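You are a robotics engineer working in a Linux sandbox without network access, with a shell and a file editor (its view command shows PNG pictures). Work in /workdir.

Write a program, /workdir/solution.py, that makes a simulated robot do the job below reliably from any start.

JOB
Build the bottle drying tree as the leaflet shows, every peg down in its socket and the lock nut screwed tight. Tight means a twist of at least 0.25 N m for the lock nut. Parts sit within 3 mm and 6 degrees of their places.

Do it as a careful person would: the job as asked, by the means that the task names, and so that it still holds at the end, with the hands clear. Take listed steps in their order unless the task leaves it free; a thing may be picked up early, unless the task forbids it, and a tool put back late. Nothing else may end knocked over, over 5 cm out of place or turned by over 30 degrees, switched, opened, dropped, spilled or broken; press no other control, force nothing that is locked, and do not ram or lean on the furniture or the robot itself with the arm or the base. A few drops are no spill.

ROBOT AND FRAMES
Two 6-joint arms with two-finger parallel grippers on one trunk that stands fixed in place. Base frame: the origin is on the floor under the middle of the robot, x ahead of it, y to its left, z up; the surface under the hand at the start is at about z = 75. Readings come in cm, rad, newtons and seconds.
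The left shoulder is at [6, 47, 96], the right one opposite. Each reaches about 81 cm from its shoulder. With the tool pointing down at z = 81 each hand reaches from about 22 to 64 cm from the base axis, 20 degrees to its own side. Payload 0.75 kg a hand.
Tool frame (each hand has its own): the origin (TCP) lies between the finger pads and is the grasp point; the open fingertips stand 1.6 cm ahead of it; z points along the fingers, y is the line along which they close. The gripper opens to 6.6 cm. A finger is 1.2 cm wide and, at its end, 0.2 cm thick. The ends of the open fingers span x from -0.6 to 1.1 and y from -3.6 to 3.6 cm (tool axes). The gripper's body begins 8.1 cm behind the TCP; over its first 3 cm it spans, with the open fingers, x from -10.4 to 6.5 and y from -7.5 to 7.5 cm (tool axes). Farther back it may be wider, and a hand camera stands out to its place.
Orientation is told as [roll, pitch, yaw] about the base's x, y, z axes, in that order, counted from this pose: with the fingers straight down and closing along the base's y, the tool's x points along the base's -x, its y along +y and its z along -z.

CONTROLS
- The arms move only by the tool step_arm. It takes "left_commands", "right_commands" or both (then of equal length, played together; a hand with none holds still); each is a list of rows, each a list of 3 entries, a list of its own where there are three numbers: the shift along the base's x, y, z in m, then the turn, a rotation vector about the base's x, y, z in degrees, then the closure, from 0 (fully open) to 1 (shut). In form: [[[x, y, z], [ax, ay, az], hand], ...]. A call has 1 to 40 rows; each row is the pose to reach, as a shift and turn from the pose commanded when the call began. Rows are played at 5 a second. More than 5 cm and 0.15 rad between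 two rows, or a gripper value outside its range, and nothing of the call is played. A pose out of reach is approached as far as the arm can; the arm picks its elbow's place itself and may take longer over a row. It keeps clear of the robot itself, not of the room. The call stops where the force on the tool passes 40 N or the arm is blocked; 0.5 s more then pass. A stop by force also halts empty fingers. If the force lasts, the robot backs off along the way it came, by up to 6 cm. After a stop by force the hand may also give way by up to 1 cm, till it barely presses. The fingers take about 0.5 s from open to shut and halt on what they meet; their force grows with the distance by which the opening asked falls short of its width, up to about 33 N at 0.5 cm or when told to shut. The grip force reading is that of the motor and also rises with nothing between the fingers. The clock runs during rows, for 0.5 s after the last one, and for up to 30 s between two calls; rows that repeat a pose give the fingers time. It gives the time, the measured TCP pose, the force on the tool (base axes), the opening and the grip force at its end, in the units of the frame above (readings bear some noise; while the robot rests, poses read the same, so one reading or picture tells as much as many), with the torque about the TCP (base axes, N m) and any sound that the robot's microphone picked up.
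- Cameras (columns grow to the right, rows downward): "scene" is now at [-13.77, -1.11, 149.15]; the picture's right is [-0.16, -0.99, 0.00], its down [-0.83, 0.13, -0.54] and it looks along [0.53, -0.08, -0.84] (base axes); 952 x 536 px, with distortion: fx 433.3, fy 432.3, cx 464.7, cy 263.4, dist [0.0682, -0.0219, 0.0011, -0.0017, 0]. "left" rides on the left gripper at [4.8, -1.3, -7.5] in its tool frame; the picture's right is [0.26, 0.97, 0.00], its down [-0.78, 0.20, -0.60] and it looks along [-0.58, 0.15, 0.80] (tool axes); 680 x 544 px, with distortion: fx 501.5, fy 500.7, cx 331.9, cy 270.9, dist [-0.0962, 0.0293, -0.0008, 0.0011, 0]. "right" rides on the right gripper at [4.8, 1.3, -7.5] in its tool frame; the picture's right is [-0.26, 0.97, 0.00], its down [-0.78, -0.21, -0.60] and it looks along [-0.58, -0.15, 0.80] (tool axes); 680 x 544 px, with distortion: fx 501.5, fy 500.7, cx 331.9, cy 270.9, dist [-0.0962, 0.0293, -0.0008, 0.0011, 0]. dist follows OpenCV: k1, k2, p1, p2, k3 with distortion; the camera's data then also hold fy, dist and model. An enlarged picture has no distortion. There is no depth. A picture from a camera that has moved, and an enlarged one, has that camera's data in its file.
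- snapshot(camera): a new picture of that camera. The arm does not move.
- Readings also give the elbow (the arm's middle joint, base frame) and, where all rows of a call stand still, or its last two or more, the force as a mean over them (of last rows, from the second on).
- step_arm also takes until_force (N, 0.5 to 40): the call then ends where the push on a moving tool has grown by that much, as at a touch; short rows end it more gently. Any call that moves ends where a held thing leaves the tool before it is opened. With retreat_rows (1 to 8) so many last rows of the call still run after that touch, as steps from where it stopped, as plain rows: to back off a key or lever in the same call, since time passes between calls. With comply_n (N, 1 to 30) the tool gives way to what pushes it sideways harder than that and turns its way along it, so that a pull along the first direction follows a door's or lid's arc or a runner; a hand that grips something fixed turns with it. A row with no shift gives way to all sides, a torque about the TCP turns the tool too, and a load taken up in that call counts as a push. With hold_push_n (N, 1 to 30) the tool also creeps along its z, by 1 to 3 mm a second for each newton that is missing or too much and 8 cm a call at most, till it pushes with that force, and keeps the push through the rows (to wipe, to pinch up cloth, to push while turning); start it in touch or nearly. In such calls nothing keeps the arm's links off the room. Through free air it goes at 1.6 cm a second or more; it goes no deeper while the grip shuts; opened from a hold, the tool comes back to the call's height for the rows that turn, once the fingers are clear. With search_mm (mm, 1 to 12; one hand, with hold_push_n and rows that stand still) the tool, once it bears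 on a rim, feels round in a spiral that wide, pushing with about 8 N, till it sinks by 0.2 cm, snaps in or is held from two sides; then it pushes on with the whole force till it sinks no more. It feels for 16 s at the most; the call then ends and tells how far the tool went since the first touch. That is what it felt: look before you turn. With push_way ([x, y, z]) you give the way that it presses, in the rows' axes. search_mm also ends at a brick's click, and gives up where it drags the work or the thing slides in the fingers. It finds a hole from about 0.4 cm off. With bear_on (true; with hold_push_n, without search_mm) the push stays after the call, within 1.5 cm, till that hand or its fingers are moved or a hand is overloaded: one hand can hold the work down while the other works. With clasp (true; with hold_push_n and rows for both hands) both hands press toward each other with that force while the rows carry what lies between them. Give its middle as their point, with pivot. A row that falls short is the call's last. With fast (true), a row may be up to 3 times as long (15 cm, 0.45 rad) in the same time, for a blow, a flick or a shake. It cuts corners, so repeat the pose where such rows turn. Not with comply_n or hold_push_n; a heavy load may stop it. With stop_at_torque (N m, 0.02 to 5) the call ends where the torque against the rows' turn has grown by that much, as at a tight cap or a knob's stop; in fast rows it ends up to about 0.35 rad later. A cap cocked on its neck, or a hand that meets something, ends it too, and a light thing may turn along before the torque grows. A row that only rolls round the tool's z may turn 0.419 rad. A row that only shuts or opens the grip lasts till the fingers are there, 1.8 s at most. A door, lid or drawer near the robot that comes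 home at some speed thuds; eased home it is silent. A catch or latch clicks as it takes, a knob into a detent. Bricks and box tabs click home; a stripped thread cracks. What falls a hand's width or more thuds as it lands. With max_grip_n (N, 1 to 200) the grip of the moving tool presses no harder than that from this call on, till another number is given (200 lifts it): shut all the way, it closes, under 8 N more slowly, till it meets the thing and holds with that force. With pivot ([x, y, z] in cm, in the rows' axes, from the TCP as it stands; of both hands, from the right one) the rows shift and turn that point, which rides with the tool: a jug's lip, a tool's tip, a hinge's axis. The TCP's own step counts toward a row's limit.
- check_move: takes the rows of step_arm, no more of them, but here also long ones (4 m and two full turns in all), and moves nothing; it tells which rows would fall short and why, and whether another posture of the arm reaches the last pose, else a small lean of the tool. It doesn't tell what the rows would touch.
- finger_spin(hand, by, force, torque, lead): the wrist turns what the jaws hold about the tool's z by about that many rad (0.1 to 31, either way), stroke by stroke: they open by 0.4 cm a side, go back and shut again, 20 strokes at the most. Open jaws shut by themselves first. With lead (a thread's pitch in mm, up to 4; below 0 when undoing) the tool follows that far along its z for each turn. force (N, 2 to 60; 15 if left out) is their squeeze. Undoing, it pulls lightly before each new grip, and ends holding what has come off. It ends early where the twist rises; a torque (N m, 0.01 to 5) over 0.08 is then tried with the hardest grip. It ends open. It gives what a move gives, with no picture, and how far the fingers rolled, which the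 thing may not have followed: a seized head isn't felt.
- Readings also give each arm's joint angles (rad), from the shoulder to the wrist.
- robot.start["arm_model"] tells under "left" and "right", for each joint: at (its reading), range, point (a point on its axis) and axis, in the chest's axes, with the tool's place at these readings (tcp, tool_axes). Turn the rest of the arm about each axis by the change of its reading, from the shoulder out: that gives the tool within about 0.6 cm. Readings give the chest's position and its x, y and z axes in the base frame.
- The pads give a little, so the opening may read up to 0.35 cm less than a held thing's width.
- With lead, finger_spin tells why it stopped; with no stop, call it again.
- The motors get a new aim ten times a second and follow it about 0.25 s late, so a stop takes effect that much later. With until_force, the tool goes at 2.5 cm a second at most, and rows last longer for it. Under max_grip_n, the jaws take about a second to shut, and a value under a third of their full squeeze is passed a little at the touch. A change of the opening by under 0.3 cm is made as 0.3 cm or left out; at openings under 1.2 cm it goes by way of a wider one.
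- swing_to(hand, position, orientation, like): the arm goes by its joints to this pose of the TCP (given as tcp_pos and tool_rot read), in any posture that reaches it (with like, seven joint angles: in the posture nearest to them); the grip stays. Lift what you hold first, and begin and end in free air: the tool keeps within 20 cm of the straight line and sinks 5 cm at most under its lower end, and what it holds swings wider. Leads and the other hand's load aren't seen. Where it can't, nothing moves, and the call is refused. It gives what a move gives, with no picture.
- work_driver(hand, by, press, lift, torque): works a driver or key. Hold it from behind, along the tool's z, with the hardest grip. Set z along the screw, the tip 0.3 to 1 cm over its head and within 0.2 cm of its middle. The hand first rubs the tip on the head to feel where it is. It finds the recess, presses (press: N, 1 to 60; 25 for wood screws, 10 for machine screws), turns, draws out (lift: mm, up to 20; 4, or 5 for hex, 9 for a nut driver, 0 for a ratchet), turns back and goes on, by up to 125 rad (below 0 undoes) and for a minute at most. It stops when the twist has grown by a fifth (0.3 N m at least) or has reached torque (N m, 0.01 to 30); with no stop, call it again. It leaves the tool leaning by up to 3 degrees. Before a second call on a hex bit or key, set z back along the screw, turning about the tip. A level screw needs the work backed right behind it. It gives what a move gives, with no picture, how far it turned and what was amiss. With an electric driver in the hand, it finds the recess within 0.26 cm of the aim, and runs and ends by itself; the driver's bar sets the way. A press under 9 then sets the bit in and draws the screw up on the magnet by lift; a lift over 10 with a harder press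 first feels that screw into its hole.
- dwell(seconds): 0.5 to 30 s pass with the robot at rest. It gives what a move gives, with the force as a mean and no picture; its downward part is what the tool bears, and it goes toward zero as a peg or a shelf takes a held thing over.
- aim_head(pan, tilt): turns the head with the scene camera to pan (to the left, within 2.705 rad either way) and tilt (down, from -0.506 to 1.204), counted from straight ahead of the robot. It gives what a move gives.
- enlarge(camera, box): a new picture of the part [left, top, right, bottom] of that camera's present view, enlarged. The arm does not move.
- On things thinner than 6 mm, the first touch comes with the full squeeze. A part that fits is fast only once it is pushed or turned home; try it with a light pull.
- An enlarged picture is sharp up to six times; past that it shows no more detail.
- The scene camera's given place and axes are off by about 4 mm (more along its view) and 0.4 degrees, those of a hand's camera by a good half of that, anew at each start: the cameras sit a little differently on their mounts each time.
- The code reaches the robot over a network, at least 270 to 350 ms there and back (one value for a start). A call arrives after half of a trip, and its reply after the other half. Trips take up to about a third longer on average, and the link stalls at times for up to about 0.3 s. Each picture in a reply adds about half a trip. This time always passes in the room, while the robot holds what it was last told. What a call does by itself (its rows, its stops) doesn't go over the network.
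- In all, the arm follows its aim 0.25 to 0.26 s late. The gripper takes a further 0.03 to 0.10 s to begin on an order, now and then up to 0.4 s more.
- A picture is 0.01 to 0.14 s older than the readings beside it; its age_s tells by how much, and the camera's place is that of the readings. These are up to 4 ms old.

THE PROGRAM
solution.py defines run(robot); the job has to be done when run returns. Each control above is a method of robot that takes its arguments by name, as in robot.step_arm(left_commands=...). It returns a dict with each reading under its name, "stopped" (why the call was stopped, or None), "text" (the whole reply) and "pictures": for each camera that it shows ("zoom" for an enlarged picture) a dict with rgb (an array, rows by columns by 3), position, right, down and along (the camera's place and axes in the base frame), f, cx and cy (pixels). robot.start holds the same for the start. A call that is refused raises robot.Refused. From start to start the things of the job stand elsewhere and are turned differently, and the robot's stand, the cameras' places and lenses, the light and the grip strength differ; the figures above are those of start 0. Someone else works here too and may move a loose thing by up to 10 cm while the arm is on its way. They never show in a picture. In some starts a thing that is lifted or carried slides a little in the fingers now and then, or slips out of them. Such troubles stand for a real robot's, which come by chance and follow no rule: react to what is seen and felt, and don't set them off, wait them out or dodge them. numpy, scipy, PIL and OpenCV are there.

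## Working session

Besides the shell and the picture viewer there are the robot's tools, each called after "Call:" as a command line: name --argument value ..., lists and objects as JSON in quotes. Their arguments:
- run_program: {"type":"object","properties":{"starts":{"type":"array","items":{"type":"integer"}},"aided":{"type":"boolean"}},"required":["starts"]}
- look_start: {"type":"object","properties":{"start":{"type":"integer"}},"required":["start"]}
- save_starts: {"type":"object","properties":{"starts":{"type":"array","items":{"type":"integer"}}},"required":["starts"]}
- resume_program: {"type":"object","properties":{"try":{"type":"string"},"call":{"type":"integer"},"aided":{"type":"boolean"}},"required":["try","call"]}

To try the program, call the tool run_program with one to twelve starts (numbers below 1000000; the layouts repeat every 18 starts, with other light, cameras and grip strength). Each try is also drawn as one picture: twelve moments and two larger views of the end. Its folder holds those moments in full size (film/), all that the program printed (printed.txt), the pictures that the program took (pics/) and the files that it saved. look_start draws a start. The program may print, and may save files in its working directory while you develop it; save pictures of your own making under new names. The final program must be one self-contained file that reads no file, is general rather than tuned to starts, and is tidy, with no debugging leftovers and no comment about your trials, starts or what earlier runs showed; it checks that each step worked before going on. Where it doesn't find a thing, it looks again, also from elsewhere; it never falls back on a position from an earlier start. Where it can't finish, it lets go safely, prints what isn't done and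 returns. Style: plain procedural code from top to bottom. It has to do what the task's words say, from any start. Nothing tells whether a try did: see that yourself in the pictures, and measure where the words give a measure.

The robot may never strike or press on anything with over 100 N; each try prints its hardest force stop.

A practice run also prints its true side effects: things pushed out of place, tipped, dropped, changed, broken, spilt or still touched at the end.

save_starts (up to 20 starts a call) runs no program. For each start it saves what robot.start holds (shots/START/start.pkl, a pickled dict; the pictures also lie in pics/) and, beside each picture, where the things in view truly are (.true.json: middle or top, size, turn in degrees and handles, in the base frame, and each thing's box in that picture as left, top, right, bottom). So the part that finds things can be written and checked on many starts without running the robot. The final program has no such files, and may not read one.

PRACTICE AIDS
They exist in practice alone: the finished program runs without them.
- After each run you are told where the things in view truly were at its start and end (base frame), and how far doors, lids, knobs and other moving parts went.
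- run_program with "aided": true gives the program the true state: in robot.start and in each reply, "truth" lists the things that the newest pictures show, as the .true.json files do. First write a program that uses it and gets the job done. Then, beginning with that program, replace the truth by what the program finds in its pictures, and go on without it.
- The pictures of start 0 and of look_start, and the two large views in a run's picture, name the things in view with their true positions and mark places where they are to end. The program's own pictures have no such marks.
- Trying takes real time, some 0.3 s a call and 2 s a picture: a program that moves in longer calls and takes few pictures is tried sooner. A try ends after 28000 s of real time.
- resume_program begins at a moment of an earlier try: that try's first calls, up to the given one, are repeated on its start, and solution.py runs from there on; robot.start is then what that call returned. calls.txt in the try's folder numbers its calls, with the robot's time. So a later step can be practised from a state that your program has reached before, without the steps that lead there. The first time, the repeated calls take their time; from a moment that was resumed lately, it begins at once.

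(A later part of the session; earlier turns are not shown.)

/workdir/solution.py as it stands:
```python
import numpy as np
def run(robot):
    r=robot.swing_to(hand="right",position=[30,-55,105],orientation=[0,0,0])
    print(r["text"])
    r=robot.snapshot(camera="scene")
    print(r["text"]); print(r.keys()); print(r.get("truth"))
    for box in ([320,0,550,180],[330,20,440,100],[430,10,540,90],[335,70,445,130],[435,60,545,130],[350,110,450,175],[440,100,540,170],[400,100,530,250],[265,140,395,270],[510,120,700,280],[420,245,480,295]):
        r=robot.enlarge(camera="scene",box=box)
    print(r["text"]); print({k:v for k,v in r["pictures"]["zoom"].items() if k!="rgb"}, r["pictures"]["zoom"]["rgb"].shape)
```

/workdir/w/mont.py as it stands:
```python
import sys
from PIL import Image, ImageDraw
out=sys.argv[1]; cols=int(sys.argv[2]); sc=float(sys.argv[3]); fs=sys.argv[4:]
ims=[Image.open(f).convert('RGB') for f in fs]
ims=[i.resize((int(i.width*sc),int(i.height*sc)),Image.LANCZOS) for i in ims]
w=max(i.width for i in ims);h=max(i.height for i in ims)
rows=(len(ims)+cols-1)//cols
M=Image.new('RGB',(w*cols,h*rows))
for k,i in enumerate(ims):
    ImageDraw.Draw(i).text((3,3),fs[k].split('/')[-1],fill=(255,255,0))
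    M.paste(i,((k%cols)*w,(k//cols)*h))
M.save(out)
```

View /workdir/w/a.png

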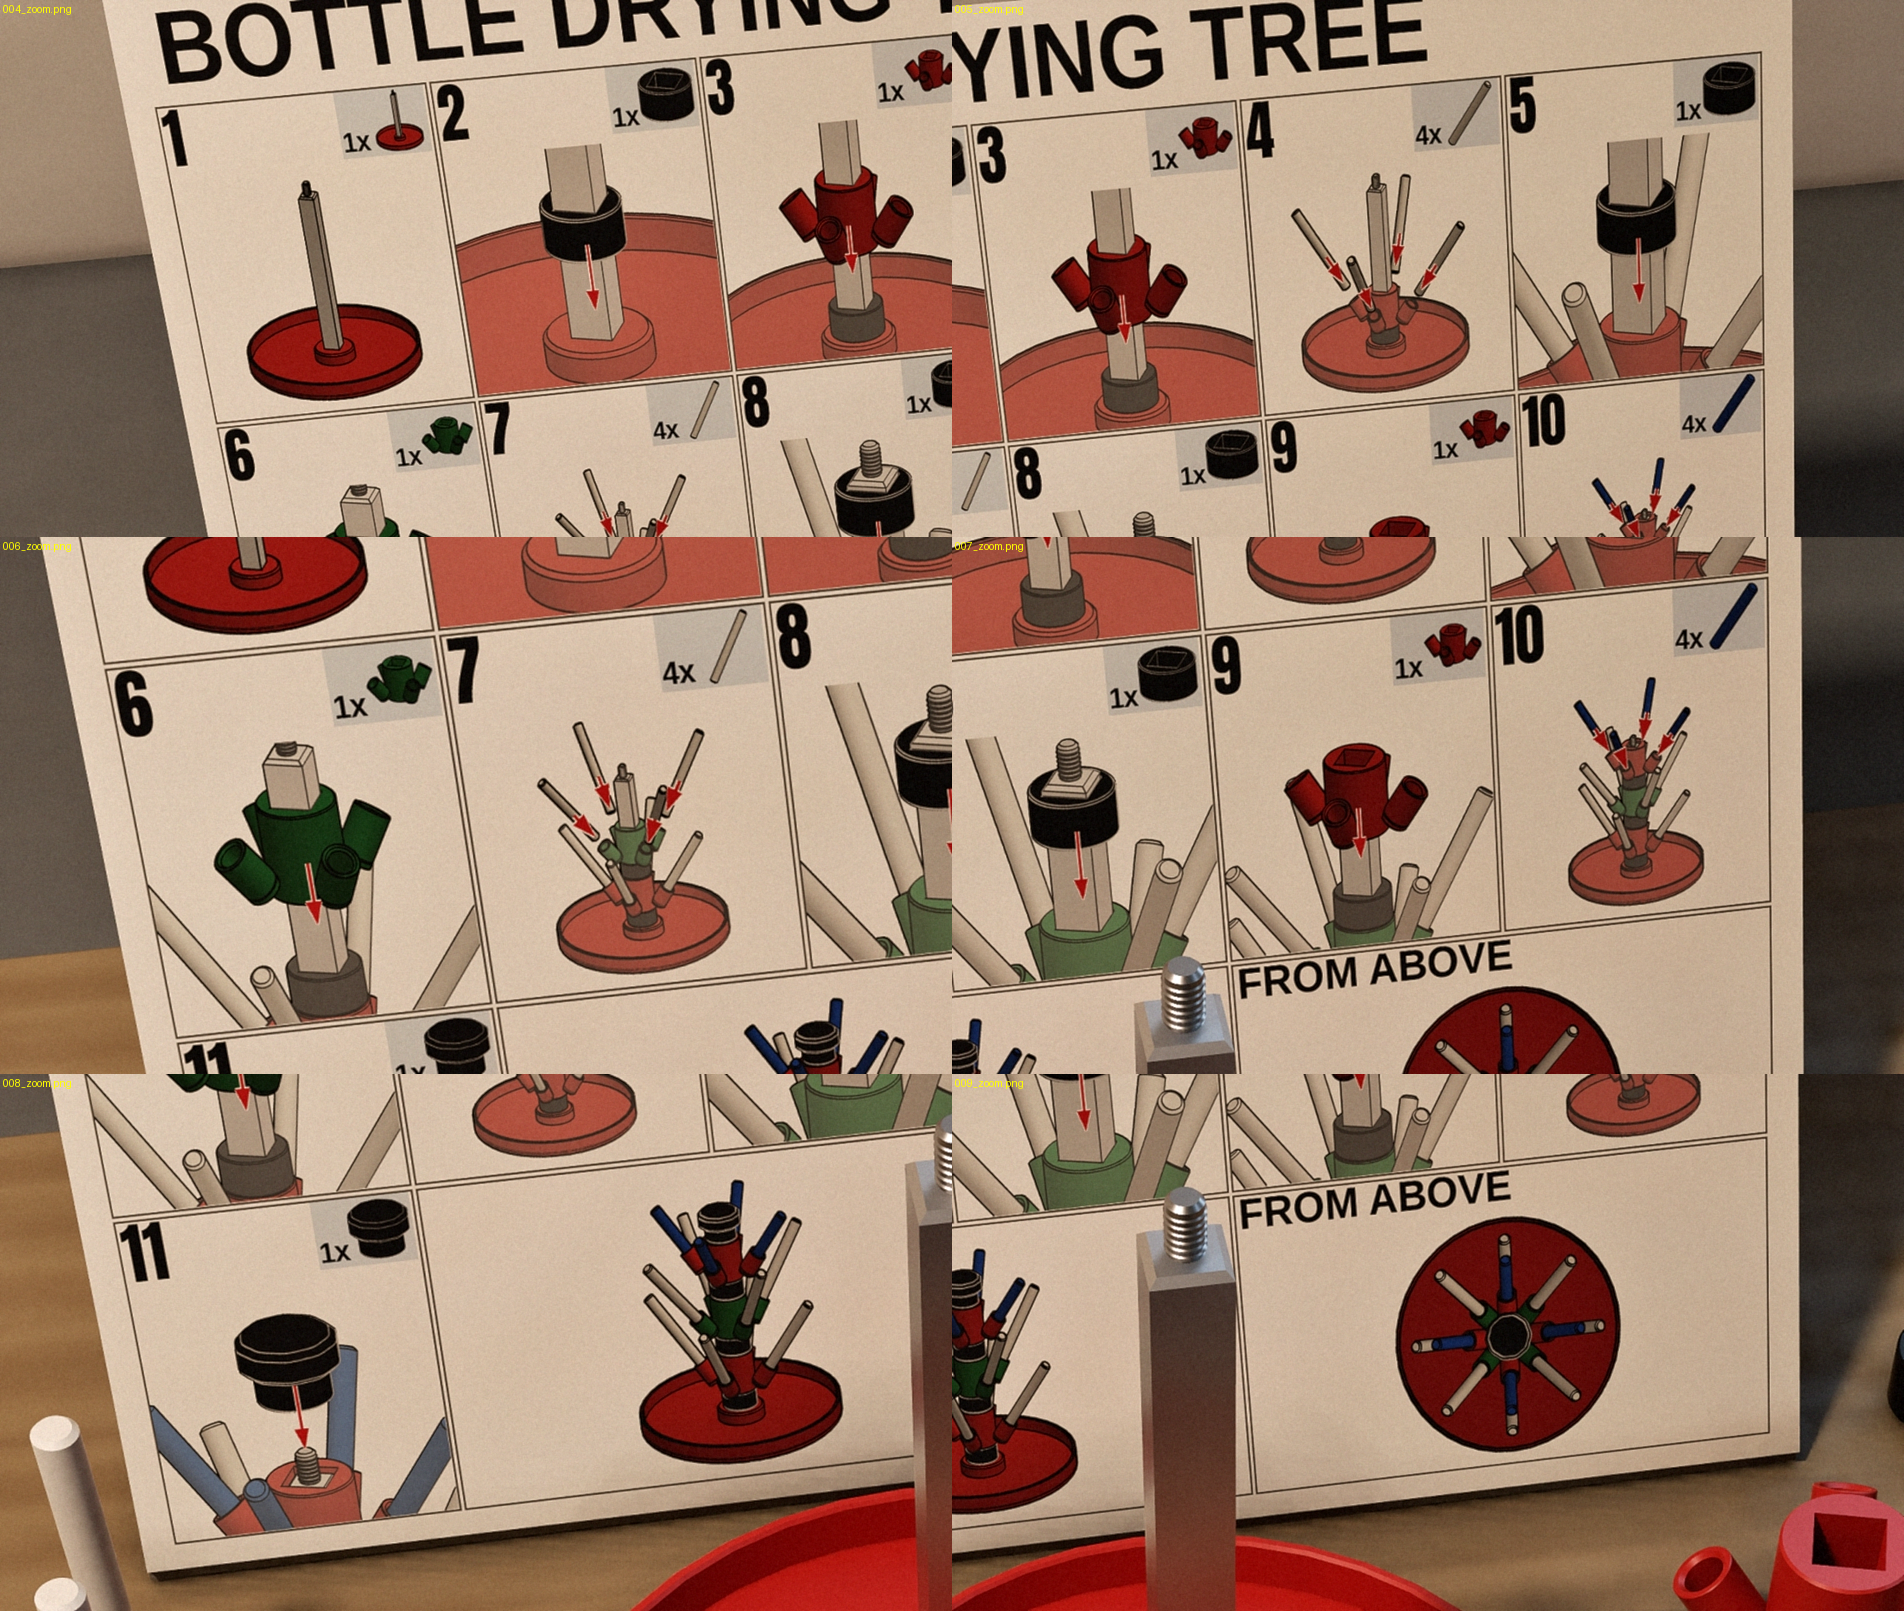

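View /workdir/w/b.png

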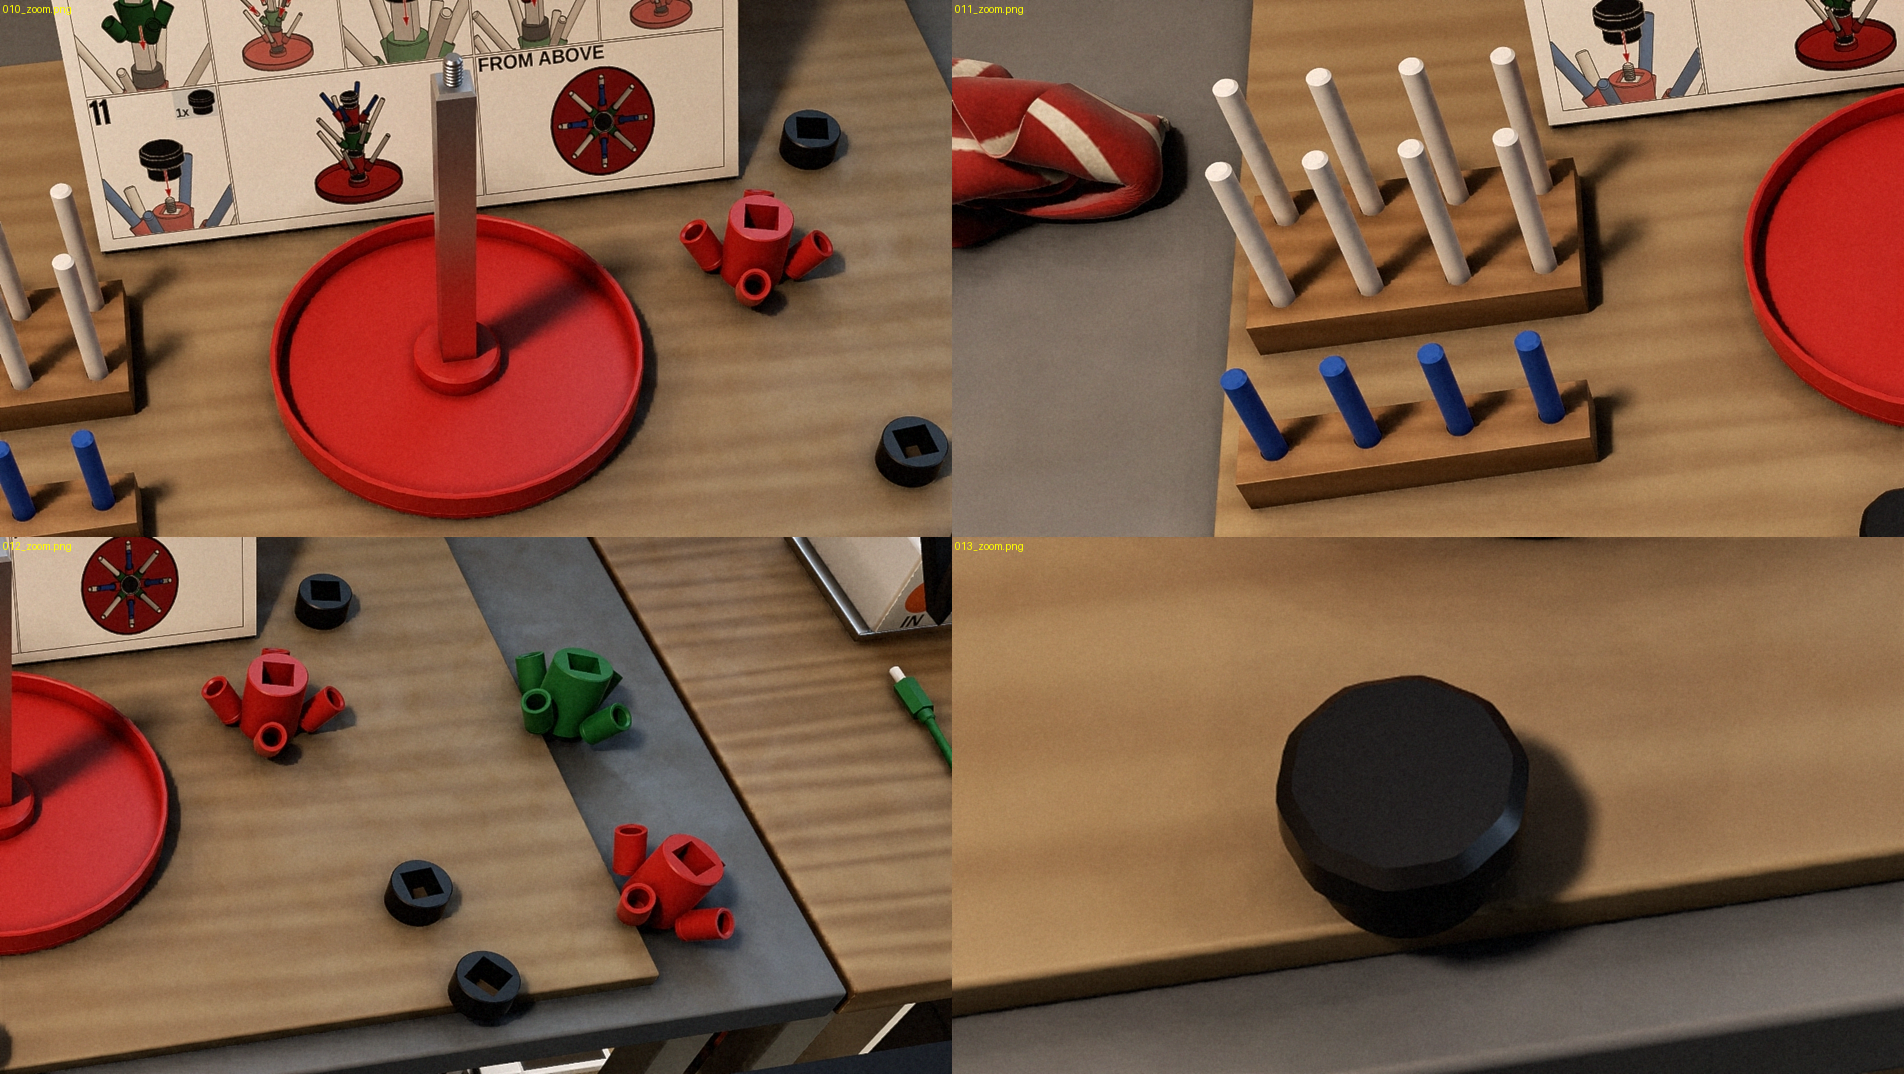

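```bash
cd /workdir && cat > w/cam.py <<'EOF'
import json, numpy as np, cv2, pickle
from PIL import Image
class Cam:
    def __init__(s,d):
        s.p=np.array(d['position'],float)
        R=np.array([d['right'],d['down'],d['along']],float).T
        U,_,V=np.linalg.svd(R); s.R=U@V
        s.K=np.array([[d['f'],0,d['cx']],[0,d.get('fy',d['f']),d['cy']],[0,0,1.]])
        s.dist=np.array(d.get('dist',[0,0,0,0,0]),float)
        s.rgb=d.get('rgb')
    def ray(s,u,v):
        n=cv2.undistortPoints(np.array([[[u,v]]],float),s.K,s.dist)[0,0]
        r=s.R@np.array([n[0],n[1],1]); return r/np.linalg.norm(r)
    def atz(s,u,v,z):
        r=s.ray(u,v); return s.p+r*(z-s.p[2])/r[2]
    def atx(s,u,v,x):
        r=s.ray(u,v); return s.p+r*(x-s.p[0])/r[0]
    def proj(s,P):
        P=(np.atleast_2d(P)-s.p)@s.R
        return cv2.projectPoints(P,np.zeros(3),np.zeros(3),s.K,s.dist)[0][:,0]
def load(path):
    d=json.load(open(path+'.json')); d['rgb']=np.array(Image.open(path+'.png').convert('RGB')); return Cam(d)
EOF
python3 - <<'EOF'
import sys; sys.path.insert(0,'w')
from cam import *
np.set_printoptions(precision=2,suppress=True)
c=load('runs/003_start0/pics/010_zoom')
print('ring top',c.atz(811,125,78.2),c.atz(912,440,78.2),'hub top',c.atz(762,215,80.8))
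for z in (77.5,78,78.5):
    print(z,'collar',c.atz(458,352,z),c.atz(414,352,z),c.atz(502,352,z),'rim',c.atz(271,352,z),c.atz(645,345,z),c.atz(455,213,z),c.atz(460,503,z))
x=c.atz(458,352,78.2)[0]
print('stud top',c.atx(453,59,x),'post top',c.atx(453,86,x))
print('leaflet',c.atz(102,252,76.2),c.atz(738,178,76.2))
c=load('runs/003_start0/pics/003_zoom')
for z in (98,100,102,104): print('leaflet top',c.atz(160,55,z),c.atz(785,0,z))
c=load('runs/003_start0/pics/013_zoom')
for z in (78.5,79,79.5): print('nut',c.atz(1403-952,772-537,z),c.atz(1277-952,790-537,z),c.atz(1529-952,770-537,z))
c=load('runs/003_start0/pics/011_zoom')
print('peg top',c.atz(1218-952,172,87.7),c.atz(1503-952,56,87.7),c.atz(1233-952,379,84.2))
print(c.atx(1283-952,300,49),c.atx(1273-952,452,39.5))
c=load('runs/003_start0/pics/002_scene')
print('board',c.atz(275,305,76.2),c.atz(288,122,76.2),c.atz(659,246,76.2),c.atz(583,93,76.2))
print('table',c.atz(89,349,75),c.atz(172,70,75),c.atz(716,253,75))
EOF
```

```text
ring top [ 63.18 -36.    78.2 ] [ 36.7  -34.54  78.2 ] hub top [ 53.03 -29.57  80.8 ]
77.5 collar [47.94 -9.93 77.5 ] [48.35 -7.32 77.5 ] [ 47.52 -12.55  77.5 ] rim [49.71  1.18 77.5 ] [ 46.71 -21.17  77.5 ] [ 59.53 -11.52  77.5 ] [36.89 -8.35 77.5 ]
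78 collar [47.51 -9.87 78.  ] [47.92 -7.27 78.  ] [ 47.09 -12.47  78.  ] rim [49.27  1.17 78.  ] [ 46.29 -21.03  78.  ] [ 59.02 -11.44  78.  ] [36.54 -8.3  78.  ]
78.5 collar [47.08 -9.81 78.5 ] [47.49 -7.23 78.5 ] [ 46.67 -12.39  78.5 ] rim [48.82  1.15 78.5 ] [ 45.86 -20.89  78.5 ] [ 58.51 -11.37  78.5 ] [36.19 -8.25 78.5 ]
stud top [47.33 -9.8  99.45] post top [47.33 -9.78 97.85]
leaflet [60.97 11.2  76.2 ] [ 61.12 -30.79  76.2 ]
leaflet top [84.14 12.42 98.  ] [ 84.43 -33.34  98.  ]
leaflet top [ 80.31  11.89 100.  ] [ 80.59 -32.08 100.  ]
leaflet top [ 76.48  11.36 102.  ] [ 76.75 -30.82 102.  ]
leaflet top [ 72.65  10.83 104.  ] [ 72.91 -29.55 104.  ]
nut [30.45 -4.84 78.5 ] [30.43 -2.56 78.5 ] [30.14 -7.09 78.5 ]
nut [30.14 -4.82 79.  ] [30.12 -2.55 79.  ] [29.83 -7.04 79.  ]
nut [29.83 -4.79 79.5 ] [29.8  -2.54 79.5 ] [29.52 -7.   79.5 ]
peg top [48.66 24.46 87.7 ] [54.23 11.36 87.7 ] [39.28 24.4  84.2 ]
[49.   24.63 78.05] [39.5  24.62 78.12]
board [28.67 27.77 76.2 ] [80.08 28.08 76.2 ] [ 30.13 -48.02  76.2 ] [ 79.81 -47.51  76.2 ]
table [25.79 58.65 75.  ] [107.01  59.82  75.  ] [ 27.42 -59.26  75.  ]
```

```bash
cd /workdir && cat > w/lib0.py <<'EOF'
import numpy as np, time, pickle, cv2
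from scipy.spatial.transform import Rotation as Rot
np.set_printoptions(precision=2,suppress=True,linewidth=200)
R0=np.diag([-1.,1,-1])
def rpy2R(r): return Rot.from_euler('xyz',r).as_matrix()@R0
def R2rpy(R): return Rot.from_matrix(R@R0).as_euler('xyz')
def rv(v): return Rot.from_rotvec(v).as_matrix()
def lg(R): return Rot.from_matrix(R).as_rotvec()
def Rz(a): return rv([0,0,a])
def Ry(a): return rv([0,a,0])
def toolR(az,tilt,roll=0):
    return Rz(np.radians(az))@Ry(np.radians(180-tilt))@Rz(np.radians(roll))
S={}
def pose(r,h): return np.array(r[h+'_tcp_pos']),rpy2R(r[h+'_tool_rot'])
def init(robot):
    S['robot']=robot; S['r']=robot.start
    for h in ('left','right'):
        S[h]=list(pose(robot.start,h))+[0.0]
def swing(h,p,R):
    r=S['robot'].swing_to(hand=h,position=list(map(float,p)),orientation=list(map(float,R2rpy(R))))
    S[h][0]=np.array(p,float);S[h][1]=R;S['r']=r
    return r
def move(h,p=None,R=None,g=None,step=3.,n=None,hold=0,**kw):
    p0,R_0,g0=S[h]
    p=p0 if p is None else np.array(p,float); R=R_0 if R is None else R; g=g0 if g is None else g
    w=lg(R@R_0.T)
    if n is None: n=int(max(1,np.ceil(np.linalg.norm(p-p0)/step),np.ceil(np.linalg.norm(w)/0.14)))
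    rows=[[list((p-p0)*k/n/100),list(np.degrees(w)*k/n),g] for k in list(range(1,n+1))+[n]*hold]
    r=S['robot'].step_arm(**{h+'_commands':rows},**kw)
    S[h]=[p,R,g];S['r']=r
    if r['stopped']: print('STOP',r['stopped']); S[h][0],S[h][1]=pose(r,h)
    return r
def show(h,tag=''):
    r=S['r'];p,R=pose(r,h)
    print(tag,'t',r['time_s'],'p',p,'err',p-S[h][0],'rot err',np.degrees(lg(R@S[h][1].T)),'F',r[h+'_force'],'w',r[h+'_grip_width'],r[h+'_gripper_force'])
EOF
cat > w/e1.py <<'EOF'
def run(robot):
    init(robot)
    h='right'
    swing(h,[40,-22,100],toolR(35,45)); show(h)
    t=time.time(); r=move(h,[42,-20,100]); show(h); print(time.time()-t, r.keys(), r['pictures'].keys()); print(r['text'])
    for d in ([.1,0,0],[.1,0,0],[.1,0,0],[-.1,0,0],[-.1,0,0],[-.1,0,0],[-.2,0,0],[-.3,0,0],[0,0,.2],[0,0,.2],[0,0,.4],[0,0,-.2],[0,0,-.2],[0,0,-.4],[0,.2,0],[0,.2,0],[0,-.2,0],[0,-.2,0]):
        t=time.time(); move(h,S[h][0]+d); show(h,str(d)+' %.1f'%(time.time()-t))
    S['r']=robot.dwell(seconds=3); show(h,'dwell')
    swing(h,[40,-24,95],toolR(50,45)); move(h,g=1.0,hold=3)
    move(h,[42.5,-15.5,84]); show(h)
    r=move(h,[48.5,-8.5,84],step=0.5,until_force=20); show(h); print(r['text'])
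    move(h,S[h][0]+[-4,-4,4]); show(h)
EOF
cat w/lib0.py w/e1.py > solution.py
```

```text
(no output)
```

Call:
run_program --starts '[0]'

```text
start 0: the program ran to its end; ended at 38 s after 26 calls; force stops 0; side effects: none; picture: runs/004_start0/film.png
truly, at the start (base frame, cm): spacer ring middle [36.2, -35.2, 77.2], turned -86.0 degrees; peg hub middle [52.6, -30.1, 78.5], turned -17.0 degrees; long peg middle [49.0, 24.2, 81.9], turned -90.0 degrees; long peg middle [49.0, 19.8, 81.9], turned -90.0 degrees; long peg middle [49.0, 15.4, 81.9], turned -90.0 degrees; long peg middle [49.0, 11.0, 81.9], turned -90.0 degrees; spacer ring middle [28.9, -36.9, 77.2], turned -143.0 degrees; peg hub middle [50.6, -50.6, 77.7], turned -110.0 degrees; long peg middle [54.5, 24.2, 81.9], turned -90.0 degrees; long peg middle [54.5, 19.8, 81.9], turned -90.0 degrees; long peg middle [54.5, 15.4, 81.9], turned -90.0 degrees; long peg middle [54.5, 11.0, 81.9], turned -90.0 degrees; spacer ring middle [62.6, -36.7, 77.2], turned -103.0 degrees; peg hub middle [34.1, -50.8, 77.7], turned 116.0 degrees; short peg middle [39.5, 24.2, 80.2], turned -90.0 degrees; short peg middle [39.5, 19.8, 80.2], turned -90.0 degrees
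truly, at the end (base frame, cm): spacer ring middle [36.2, -35.2, 77.2], turned -86.0 degrees; peg hub middle [52.6, -30.1, 78.5], turned -17.0 degrees; long peg middle [49.0, 24.2, 81.9], turned -90.0 degrees; long peg middle [49.0, 19.8, 81.9], turned -90.0 degrees; long peg middle [49.0, 15.4, 81.9], turned -90.0 degrees; long peg middle [49.0, 11.0, 81.9], turned -90.0 degrees; spacer ring middle [28.9, -36.9, 77.2], turned -143.0 degrees; peg hub middle [50.6, -50.6, 77.7], turned -110.0 degrees; long peg middle [54.5, 24.2, 81.9], turned -90.0 degrees; long peg middle [54.5, 19.8, 81.9], turned -90.0 degrees; long peg middle [54.5, 15.4, 81.9], turned -90.0 degrees; long peg middle [54.5, 11.0, 81.9], turned -90.0 degrees; peg hub middle [34.0, -50.8, 77.7], turned 116.0 degrees; short peg middle [39.5, 24.2, 80.2], turned -90.0 degrees; short peg middle [39.5, 19.8, 80.2], turned -90.0 degrees; short peg middle [39.5, 15.4, 80.2], turned -90.0 degrees
-1.04] rot err [-0.97  1.17 -0.05] F [4.8, 2.8, -0.5] w 6.6 0.1
[0, 0, 0.2] 1.0 t 13.8 p [ 41.5  -20.07  99.07] err [ 0.   -0.07 -1.33] rot err [-1.27  1.45 -0.13] F [3.2, 0.7, -2.8] w 6.6 0.1
[0, 0, 0.4] 0.9 t 14.9 p [ 41.33 -20.21  98.89] err [-0.17 -0.21 -1.91] rot err [-1.73  2.11 -0.19] F [0.5, -0.9, -8.0] w 6.6 0.0
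[0, 0, -0.2] 0.9 t 15.9 p [ 41.32 -20.17  98.94] err [-0.18 -0.17 -1.66] rot err [-1.73  2.1  -0.08] F [2.9, 0.6, -5.1] w 6.6 0.1
[0, 0, -0.2] 2.0 t 16.9 p [ 41.39 -20.1   99.04] err [-0.11 -0.1  -1.36] rot err [-1.43  1.68 -0.13] F [6.2, 3.7, 0.2] w 6.6 0.1
[0, 0, -0.4] 1.1 t 18.0 p [ 41.45 -20.05  99.08] err [-0.05 -0.05 -0.92] rot err [-1.14  1.26 -0.08] F [8.4, 5.0, 3.2] w 6.6 0.2
[0, 0.2, 0] 1.0 t 19.0 p [ 41.42 -20.03  99.06] err [-0.08 -0.23 -0.94] rot err [-1.14  1.26 -0.08] F [4.0, 0.8, 0.9] w 6.6 0.0
[0, 0.2, 0] 1.0 t 20.0 p [ 41.35 -19.89  99.07] err [-0.15 -0.29 -0.93] rot err [-1.04  1.19 -0.15] F [-2.1, -2.5, -0.5] w 6.6 0.0
[0, -0.2, 0] 1.1 t 21.0 p [ 41.34 -19.87  99.08] err [-0.16 -0.07 -0.92] rot err [-1.    1.21 -0.05] F [-0.5, 0.8, -0.7] w 6.6 0.0
[0, -0.2, 0] 1.9 t 22.1 p [ 41.41 -19.93  99.11] err [-0.09  0.07 -0.89] rot err [-1.    1.21 -0.05] F [4.6, 5.3, 3.0] w 6.6 0.2
dwell t 25.8 p [ 41.39 -19.97  99.06] err [-0.11  0.03 -0.94] rot err [-1.    1.21 -0.05] F [2.6, 2.9, 1.4] w 6.6 0.0
 t 32.1 p [ 42.34 -15.91  83.69] err [-0.16 -0.41 -0.31] rot err [-0.55  0.62  0.14] F [-6.8, -6.6, 4.5] w 0.0 25.7
 t 36.7 p [48.32 -9.12 83.59] err [-0.18 -0.62 -0.41] rot err [-0.25  0.8  -0.68] F [-15.7, -12.6, 10.1] w 0.0 25.6
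time_s: 36.7
left_tcp_pos: [34.79, 69.01, 99.08]
left_tool_rot: [-0.019, 0.03, 0.0]
left_force: [-0.1, -0.2, 0.2]
left_moment: [-0.05, 0.01, -0.04]
left_grip_width: 6.6
left_gripper_force: 0.1
left_joint angles: [-0.651, 0.058, 0.0, 1.733, -0.003, 1.386, -0.651]
left_elbow: [12.09, 51.71, 125.61]
right_tcp_pos: [48.32, -9.12, 83.59]
right_tool_rot: [0.011, -0.773, 0.853]
right_force: [-15.7, -12.6, 10.1]
right_moment: [0.77, -0.67, -0.22]
right_grip_width: 0.0
right_gripper_force: 25.6
right_joint angles: [0.686, 0.56, 0.0, 1.756, 1.134, 0.141, -1.253]
right_elbow: [22.3, -33.7, 118.2]
right joints allow a turn about the tool's z of: [4.363, -1.92]
chest position: [-0.01, -0.03, 96.02]
chest axes: [[1.0, 0.0, 0.0002], [0.0, 1.0, 0.0002], [-0.0002, -0.0002, 1.0]]
head pan, tilt: [-0.159, 1.004]
 t 38.1 p [ 44.31 -12.58  85.86] err [-0.19 -0.08 -2.14] rot err [-1.35  1.63  0.03] F [9.3, 7.9, -7.9] w 0.0 26.4
```

```bash
cd /workdir; d=$(ls -d runs/* | tail -1); cat $d/printed.txt; ls $d/pics | wc -l
```

```text
 t 2.5 p [ 40.03 -21.94  98.57] err [ 0.03  0.06 -1.43] rot err [-1.5   1.85 -0.04] F [10.8, 9.0, 0.3] w 6.6 0.1
 t 3.5 p [ 41.68 -20.36  99.45] err [-0.32 -0.36 -0.55] rot err [-0.64  0.77 -0.19] F [-9.3, -7.8, -3.0] w 6.6 0.0
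1.0082778930664062 dict_keys(['stopped', 'text', 'time_s', 'left_tcp_pos', 'left_tool_rot', 'left_force', 'left_moment', 'left_grip_width', 'left_gripper_force', 'left_joint angles', 'left_elbow', 'right_tcp_pos', 'right_tool_rot', 'right_force', 'right_moment', 'right_grip_width', 'right_gripper_force', 'right_joint angles', 'right_elbow', "right joints allow a turn about the tool's z of", 'chest position', 'chest axes', 'head pan, tilt', 'pictures']) dict_keys([])
time_s: 3.5
left_tcp_pos: [34.74, 69.04, 99.1]
left_tool_rot: [-0.021, 0.03, 0.002]
left_force: [-0.5, 0.6, -0.2]
left_moment: [-0.08, 0.02, -0.03]
left_grip_width: 6.6
left_gripper_force: 0.0
left_joint angles: [-0.654, 0.058, 0.0, 1.733, -0.002, 1.388, -0.653]
left_elbow: [12.09, 51.71, 125.61]
right_tcp_pos: [41.68, -20.36, 99.45]
right_tool_rot: [-0.002, -0.768, 0.609]
right_force: [-9.3, -7.8, -3.0]
right_moment: [0.23, -0.21, 0.02]
right_grip_width: 6.6
right_gripper_force: 0.0
right_joint angles: [0.658, -0.084, 0.0, 2.086, -0.096, 0.374, 0.122]
right_elbow: [8.7, -44.88, 126.39]
right joints allow a turn about the tool's z of: [2.967, -3.142]
chest position: [0.01, -0.01, 96.02]
chest axes: [[1.0, 0.0, 0.0], [0.0, 1.0, 0.0], [0.0, 0.0, 1.0]]
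head pan, tilt: [-0.159, 1.004]
[0.1, 0, 0] 0.8 t 4.5 p [ 41.77 -20.23  99.45] err [-0.33 -0.23 -0.55] rot err [-0.71  0.72 -0.15] F [-10.1, -9.1, -3.1] w 6.6 0.0
[0.1, 0, 0] 0.8 t 5.6 p [ 41.83 -20.16  99.43] err [-0.37 -0.16 -0.57] rot err [-0.64  0.77 -0.07] F [-9.9, -6.5, -2.8] w 6.6 0.0
[0.1, 0, 0] 2.1 t 6.6 p [ 41.88 -20.18  99.41] err [-0.42 -0.18 -0.59] rot err [-0.7   0.86 -0.07] F [-9.8, -7.0, -3.1] w 6.6 0.0
[-0.1, 0, 0] 1.0 t 7.6 p [ 41.91 -20.16  99.41] err [-0.29 -0.16 -0.59] rot err [-0.71  0.86  0.04] F [-8.0, -7.2, -1.5] w 6.6 0.0
[-0.1, 0, 0] 0.9 t 8.6 p [ 41.94 -20.16  99.42] err [-0.16 -0.16 -0.58] rot err [-0.7   0.86 -0.07] F [-2.5, -3.2, 0.5] w 6.6 0.0
[-0.1, 0, 0] 0.9 t 9.7 p [ 41.94 -20.16  99.42] err [-0.06 -0.16 -0.58] rot err [-0.74  0.84 -0.11] F [-1.2, -3.0, 0.0] w 6.6 0.0
[-0.2, 0, 0] 1.0 t 10.7 p [ 41.85 -20.04  99.4 ] err [ 0.05 -0.04 -0.6 ] rot err [-0.74  0.84 -0.11] F [4.2, 2.2, 3.0] w 6.6 0.0
[-0.3, 0, 0] 2.0 t 11.7 p [ 41.67 -20.04  99.21] err [ 0.17 -0.04 -0.79] rot err [-0.84  0.98 -0.11] F [7.3, 4.2, 1.9] w 6.6 0.1
[0, 0, 0.2] 0.9 t 12.7 p [ 41.64 -20.06  99.16] err [ 0.14 -0.06 -1.04] rot err [-0.97  1.17 -0.05] F [4.8, 2.8, -0.5] w 6.6 0.1
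[0, 0, 0.2] 1.0 t 13.8 p [ 41.5  -20.07  99.07] err [ 0.   -0.07 -1.33] rot err [-1.27  1.45 -0.13] F [3.2, 0.7, -2.8] w 6.6 0.1
[0, 0, 0.4] 0.9 t 14.9 p [ 41.33 -20.21  98.89] err [-0.17 -0.21 -1.91] rot err [-1.73  2.11 -0.19] F [0.5, -0.9, -8.0] w 6.6 0.0
[0, 0, -0.2] 0.9 t 15.9 p [ 41.32 -20.17  98.94] err [-0.18 -0.17 -1.66] rot err [-1.73  2.1  -0.08] F [2.9, 0.6, -5.1] w 6.6 0.1
[0, 0, -0.2] 2.0 t 16.9 p [ 41.39 -20.1   99.04] err [-0.11 -0.1  -1.36] rot err [-1.43  1.68 -0.13] F [6.2, 3.7, 0.2] w 6.6 0.1
[0, 0, -0.4] 1.1 t 18.0 p [ 41.45 -20.05  99.08] err [-0.05 -0.05 -0.92] rot err [-1.14  1.26 -0.08] F [8.4, 5.0, 3.2] w 6.6 0.2
[0, 0.2, 0] 1.0 t 19.0 p [ 41.42 -20.03  99.06] err [-0.08 -0.23 -0.94] rot err [-1.14  1.26 -0.08] F [4.0, 0.8, 0.9] w 6.6 0.0
[0, 0.2, 0] 1.0 t 20.0 p [ 41.35 -19.89  99.07] err [-0.15 -0.29 -0.93] rot err [-1.04  1.19 -0.15] F [-2.1, -2.5, -0.5] w 6.6 0.0
[0, -0.2, 0] 1.1 t 21.0 p [ 41.34 -19.87  99.08] err [-0.16 -0.07 -0.92] rot err [-1.    1.21 -0.05] F [-0.5, 0.8, -0.7] w 6.6 0.0
[0, -0.2, 0] 1.9 t 22.1 p [ 41.41 -19.93  99.11] err [-0.09  0.07 -0.89] rot err [-1.    1.21 -0.05] F [4.6, 5.3, 3.0] w 6.6 0.2
dwell t 25.8 p [ 41.39 -19.97  99.06] err [-0.11  0.03 -0.94] rot err [-1.    1.21 -0.05] F [2.6, 2.9, 1.4] w 6.6 0.0
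 t 32.1 p [ 42.34 -15.91  83.69] err [-0.16 -0.41 -0.31] rot err [-0.55  0.62  0.14] F [-6.8, -6.6, 4.5] w 0.0 25.7
 t 36.7 p [48.32 -9.12 83.59] err [-0.18 -0.62 -0.41] rot err [-0.25  0.8  -0.68] F [-15.7, -12.6, 10.1] w 0.0 25.6
time_s: 36.7
left_tcp_pos: [34.79, 69.01, 99.08]
left_tool_rot: [-0.019, 0.03, 0.0]
left_force: [-0.1, -0.2, 0.2]
left_moment: [-0.05, 0.01, -0.04]
left_grip_width: 6.6
left_gripper_force: 0.1
left_joint angles: [-0.651, 0.058, 0.0, 1.733, -0.003, 1.386, -0.651]
left_elbow: [12.09, 51.71, 125.61]
right_tcp_pos: [48.32, -9.12, 83.59]
right_tool_rot: [0.011, -0.773, 0.853]
right_force: [-15.7, -12.6, 10.1]
right_moment: [0.77, -0.67, -0.22]
right_grip_width: 0.0
right_gripper_force: 25.6
right_joint angles: [0.686, 0.56, 0.0, 1.756, 1.134, 0.141, -1.253]
right_elbow: [22.3, -33.7, 118.2]
right joints allow a turn about the tool's z of: [4.363, -1.92]
chest position: [-0.01, -0.03, 96.02]
chest axes: [[1.0, 0.0, 0.0002], [0.0, 1.0, 0.0002], [-0.0002, -0.0002, 1.0]]
head pan, tilt: [-0.159, 1.004]
 t 38.1 p [ 44.31 -12.58  85.86] err [-0.19 -0.08 -2.14] rot err [-1.35  1.63  0.03] F [9.3, 7.9, -7.9] w 0.0 26.4
6
```

View /workdir/runs/004_start0/film.png

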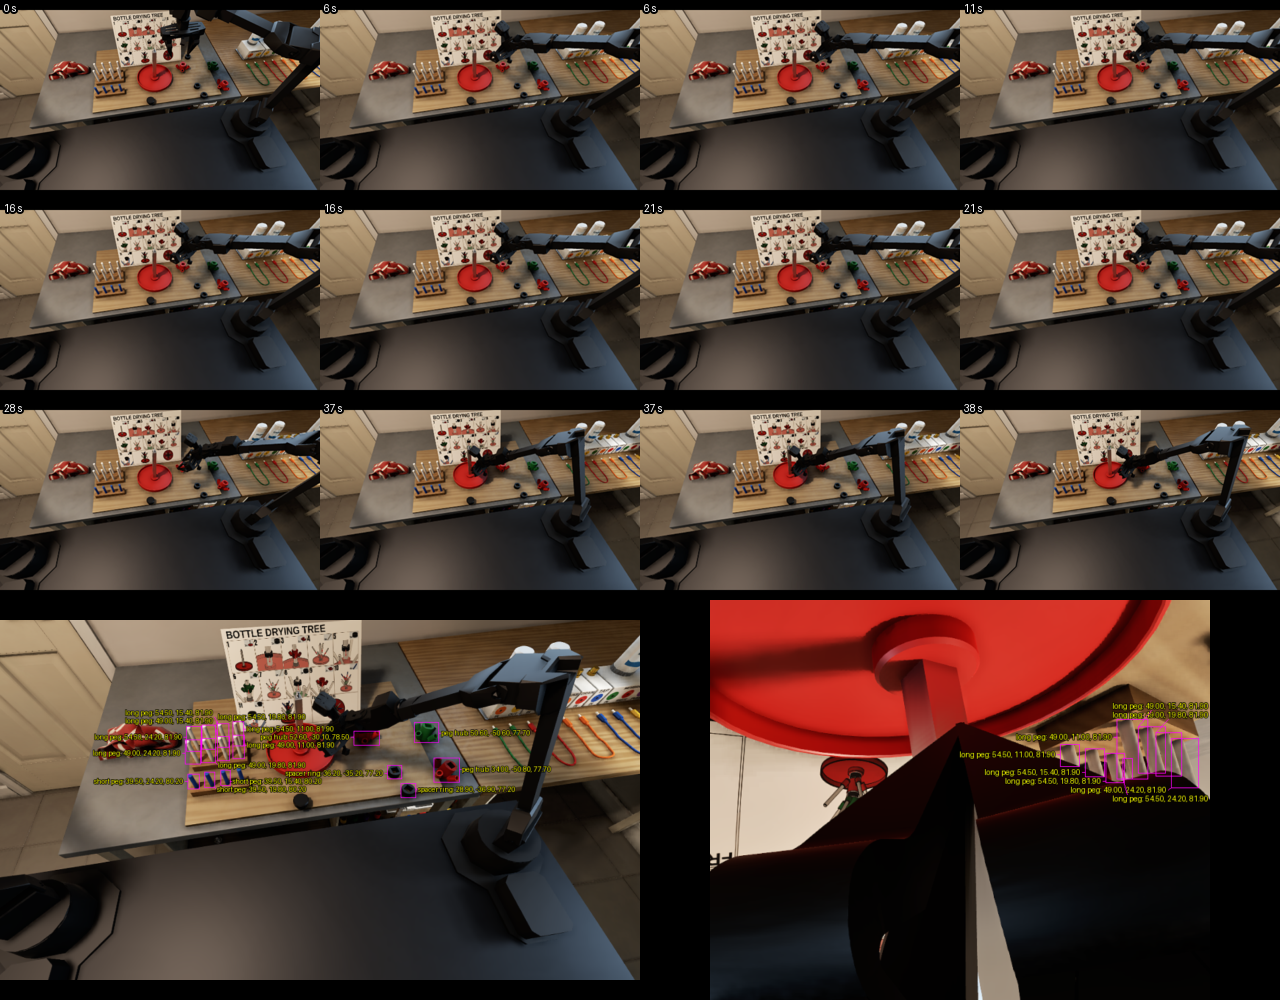

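```bash
cd /workdir && ls runs/004_start0/film && python3 -c "
from PIL import Image
a=Image.open('runs/004_start0/film/08_28s.png');b=Image.open('runs/004_start0/film/11_38s.png');print(a.size)
w,h=a.size
M=Image.new('RGB',(1200,500))
for k,i in enumerate((a,b)): M.paste(i.crop((int(w*.36),int(h*.1),int(w*.66),int(h*.55))).resize((600,500),Image.LANCZOS),(600*k,0))
M.save('w/a.png')"
```

```text
00_0s.png
01_6s.png
02_6s.png
03_11s.png
04_16s.png
05_16s.png
06_21s.png
07_21s.png
08_28s.png
09_37s.png
10_37s.png
11_38s.png
(640, 400)
```

View /workdir/w/a.png

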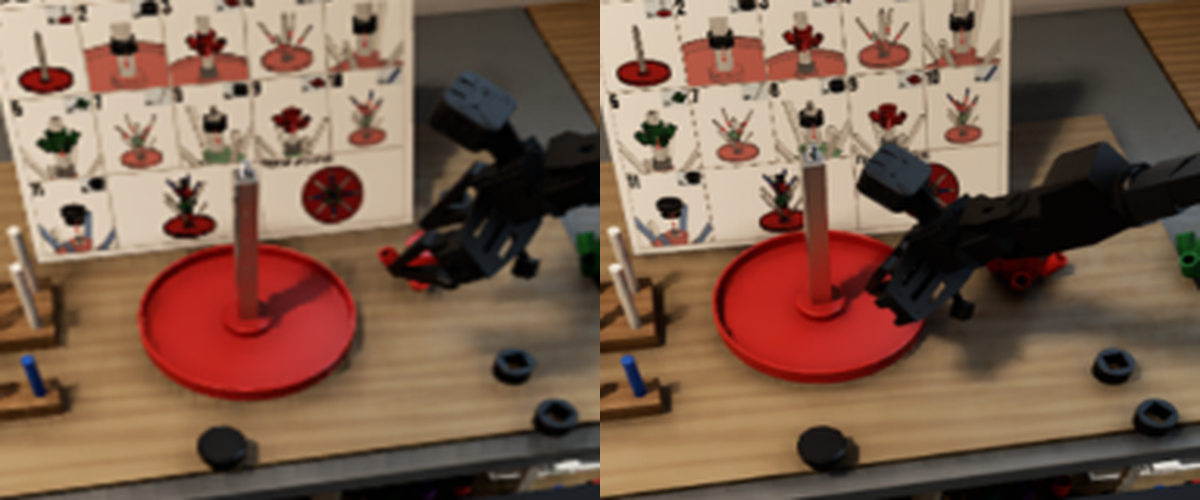

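```bash
cd /workdir
cat >> w/lib0.py <<'EOF'
SG={'left':-1.,'right':1.}
SH={'left':np.array([6,47,96.]),'right':np.array([6,-47,96.])}
L1=np.hypot(30,6); A1=np.arctan2(6,30); L2=30.; L3=19.98
def fk(h,q):
    s=SG[h]; A=Rz(s*q[0])
    w=SH[h]+A@(Ry(q[1]+A1)@[0,0,L1]+Ry(q[1]+q[2])@[0,0,L2])
    R=A@Ry(q[1]+q[2])@Rz(s*q[3])@Ry(q[4])@Rz(s*q[5])
    return w+L3*R[:,2],R
def ik(h,p,R,near):
    s=SG[h]; w=p-L3*R[:,2]-SH[h]; d=np.linalg.norm(w)
    if d>L1+L2: return None
    q0=s*np.arctan2(w[1],w[0]); e=np.arccos((d*d-L1*L1-L2*L2)/(2*L1*L2))
    q1=np.arctan2(np.hypot(w[0],w[1]),w[2])-np.arctan2(L2*np.sin(e),L1+L2*np.cos(e))-A1; q2=e+A1
    M=(Rz(s*q0)@Ry(q1+q2)).T@R
    out=[]
    for f in (1,-1):
        b=f*np.arccos(np.clip(M[2,2],-1,1)); a=np.arctan2(f*M[1,2],f*M[0,2]); c=np.arctan2(f*M[2,1],-f*M[2,0])
        out.append(np.array([q0,q1,q2,s*a,b,s*c]))
    return min(out,key=lambda q:np.abs(q-near).sum())
def joints(r,h): return np.array(r[h+'_joint angles'])[[0,1,3,4,5,6]]
def keep(r): return {k:v for k,v in r.items() if k not in('pictures','text')}
EOF
python3 - <<'EOF'
exec(open('w/lib0.py').read())
for s in (0,1,7,10):
    d=pickle.load(open(f'shots/{s}/start.pkl','rb'))
    for h in ('left','right'):
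        m=d['arm_model'][h]; q=np.array(m['at'])[[0,1,3,4,5,6]]
        p,R=fk(h,q); print(p-[0,0,96]-m['tcp'], np.degrees(lg(R@np.array(m['tool_axes']))), np.round(ik(h,*pose(d,h),q)-q,4)*1000, q/(2*np.pi/4096))
EOF
cat > w/e2.py <<'EOF'
def run(robot):
    init(robot); t0=time.time(); log=[]
    rng=np.random.default_rng(1)
    def rec(h,tag):
        log.append((h,tag,S[h][0].copy(),S[h][1].copy(),keep(S['r'])))
    def shot(h,tag):
        r=robot.snapshot(camera=h); log.append((h,'pic '+tag,S[h][0].copy(),S[h][1].copy(),keep(S['r']),{k:v for k,v in r['pictures'][h].items()}))
    def jmove(h,q):
        move(h,*fk(h,q))
    swing('right',[30,-55,105],toolR(0,0)); swing('left',[30,55,105],toolR(0,0))
    robot.aim_head(pan=-0.1,tilt=0.75)
    r=robot.snapshot(camera='scene'); c=r['pictures']['scene']
    P=np.array([[61,12,76],[61,-31,76],[76,12,103],[76,-31,103]])-c['position']
    uv=np.c_[P@c['right'],P@c['down']]/(P@c['along'])[:,None]*c['f']+[c['cx'],c['cy']]
    r=robot.enlarge(camera='scene',box=[int(uv[:,0].min()-25),int(uv[:,1].min()-10),int(uv[:,0].max()+25),int(uv[:,1].max()+10)])
    log.append(('scene','ref',r['pictures']['zoom']))
    for h,poses in (('right',[([40,-25,108],toolR(25,30)),([46,-20,106],toolR(20,15)),([40,-22,92],toolR(20,45)),([35,-30,110],toolR(0,20)),([44,-22,108],toolR(60,35))]),
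                    ('left',[([42,8,108],toolR(-25,30)),([46,14,106],toolR(-30,20)),([38,4,100],toolR(-45,35)),([35,20,110],toolR(-20,20))])):
        for i,(p,R) in enumerate(poses):
            swing(h,p,R); rec(h,'swing'); shot(h,'swing')
            q=ik(h,*S[h][:2],joints(S['r'],h))
            if i<2:
                for sg in (1,-1):
                    jmove(h,q-sg*np.array([.03,.03,.03,.06,.06,.06])); rec(h,'far')
                    jmove(h,q); rec(h,'back'); shot(h,'dir%d'%sg)
                qq=q.copy()
                for k in range(12):
                    qq=q+rng.normal(size=6)*np.array([.006,.006,.01,.02,.025,.02]); jmove(h,qq); rec(h,'rand')
        swing(h,[30,-55*SG[h],105],toolR(0,0))
    pickle.dump(log,open('log.pkl','wb')); print('real',time.time()-t0)
EOF
cat w/lib0.py w/e2.py > solution.py
```

```text
[ 0.03  0.02 -0.01] [ 0.    0.04 -0.05] [-0.6 -2.   2.3  1.7 -0.7  0.5] [-426.32   37.77 1129.58   -0.23  904.54 -425.64]
[ 0.02  0.04 -0.01] [-0.01  0.05  0.05] [-0.5 -1.8  2.   0.2 -0.4  0.1] [ 567.3    62.01  855.15    0.   1137.89  565.59]
[ 0.02 -0.03 -0.01] [-0.    0.05 -0.04] [ 0.7 -2.6  2.8 -0.9 -1.3  2.2] [ 577.54  123.68  855.84    0.   1077.13  576.51]
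[ 0.02  0.04 -0.02] [0.   0.05 0.05] [ 0.5 -0.5 -0.1 -0.7  1.   1.8] [586.3  168.5  935.37  -0.68 950.5  583.57]
[ 0.02 -0.04 -0.02] [-0.    0.04 -0.05] [-0.1 -3.1  4.5 -0.4 -2.9  1.9] [ 583.79  160.2   810.32   -0.23 1086.46  582.43]
[ 0.01  0.04 -0.02] [-0.01  0.06  0.05] [ 0.1 -1.8  2.3 -0.7 -0.4 -0.3] [ 684.15  158.04  787.      0.34 1109.67  683.12]
[ 0.02  0.03 -0.02] [-0.    0.04 -0.04] [-0.7 -3.4  4.2  0.6 -2.1 -0.3] [-448.51  251.79  829.55   -1.02  975.42 -449.99]
[ 0.02  0.04 -0.  ] [0.   0.04 0.04] [-0.2 -1.3  0.8 -0.4  0.3 -0.2] [ 569.8    70.43  925.81    0.8  1058.25  567.86]
```

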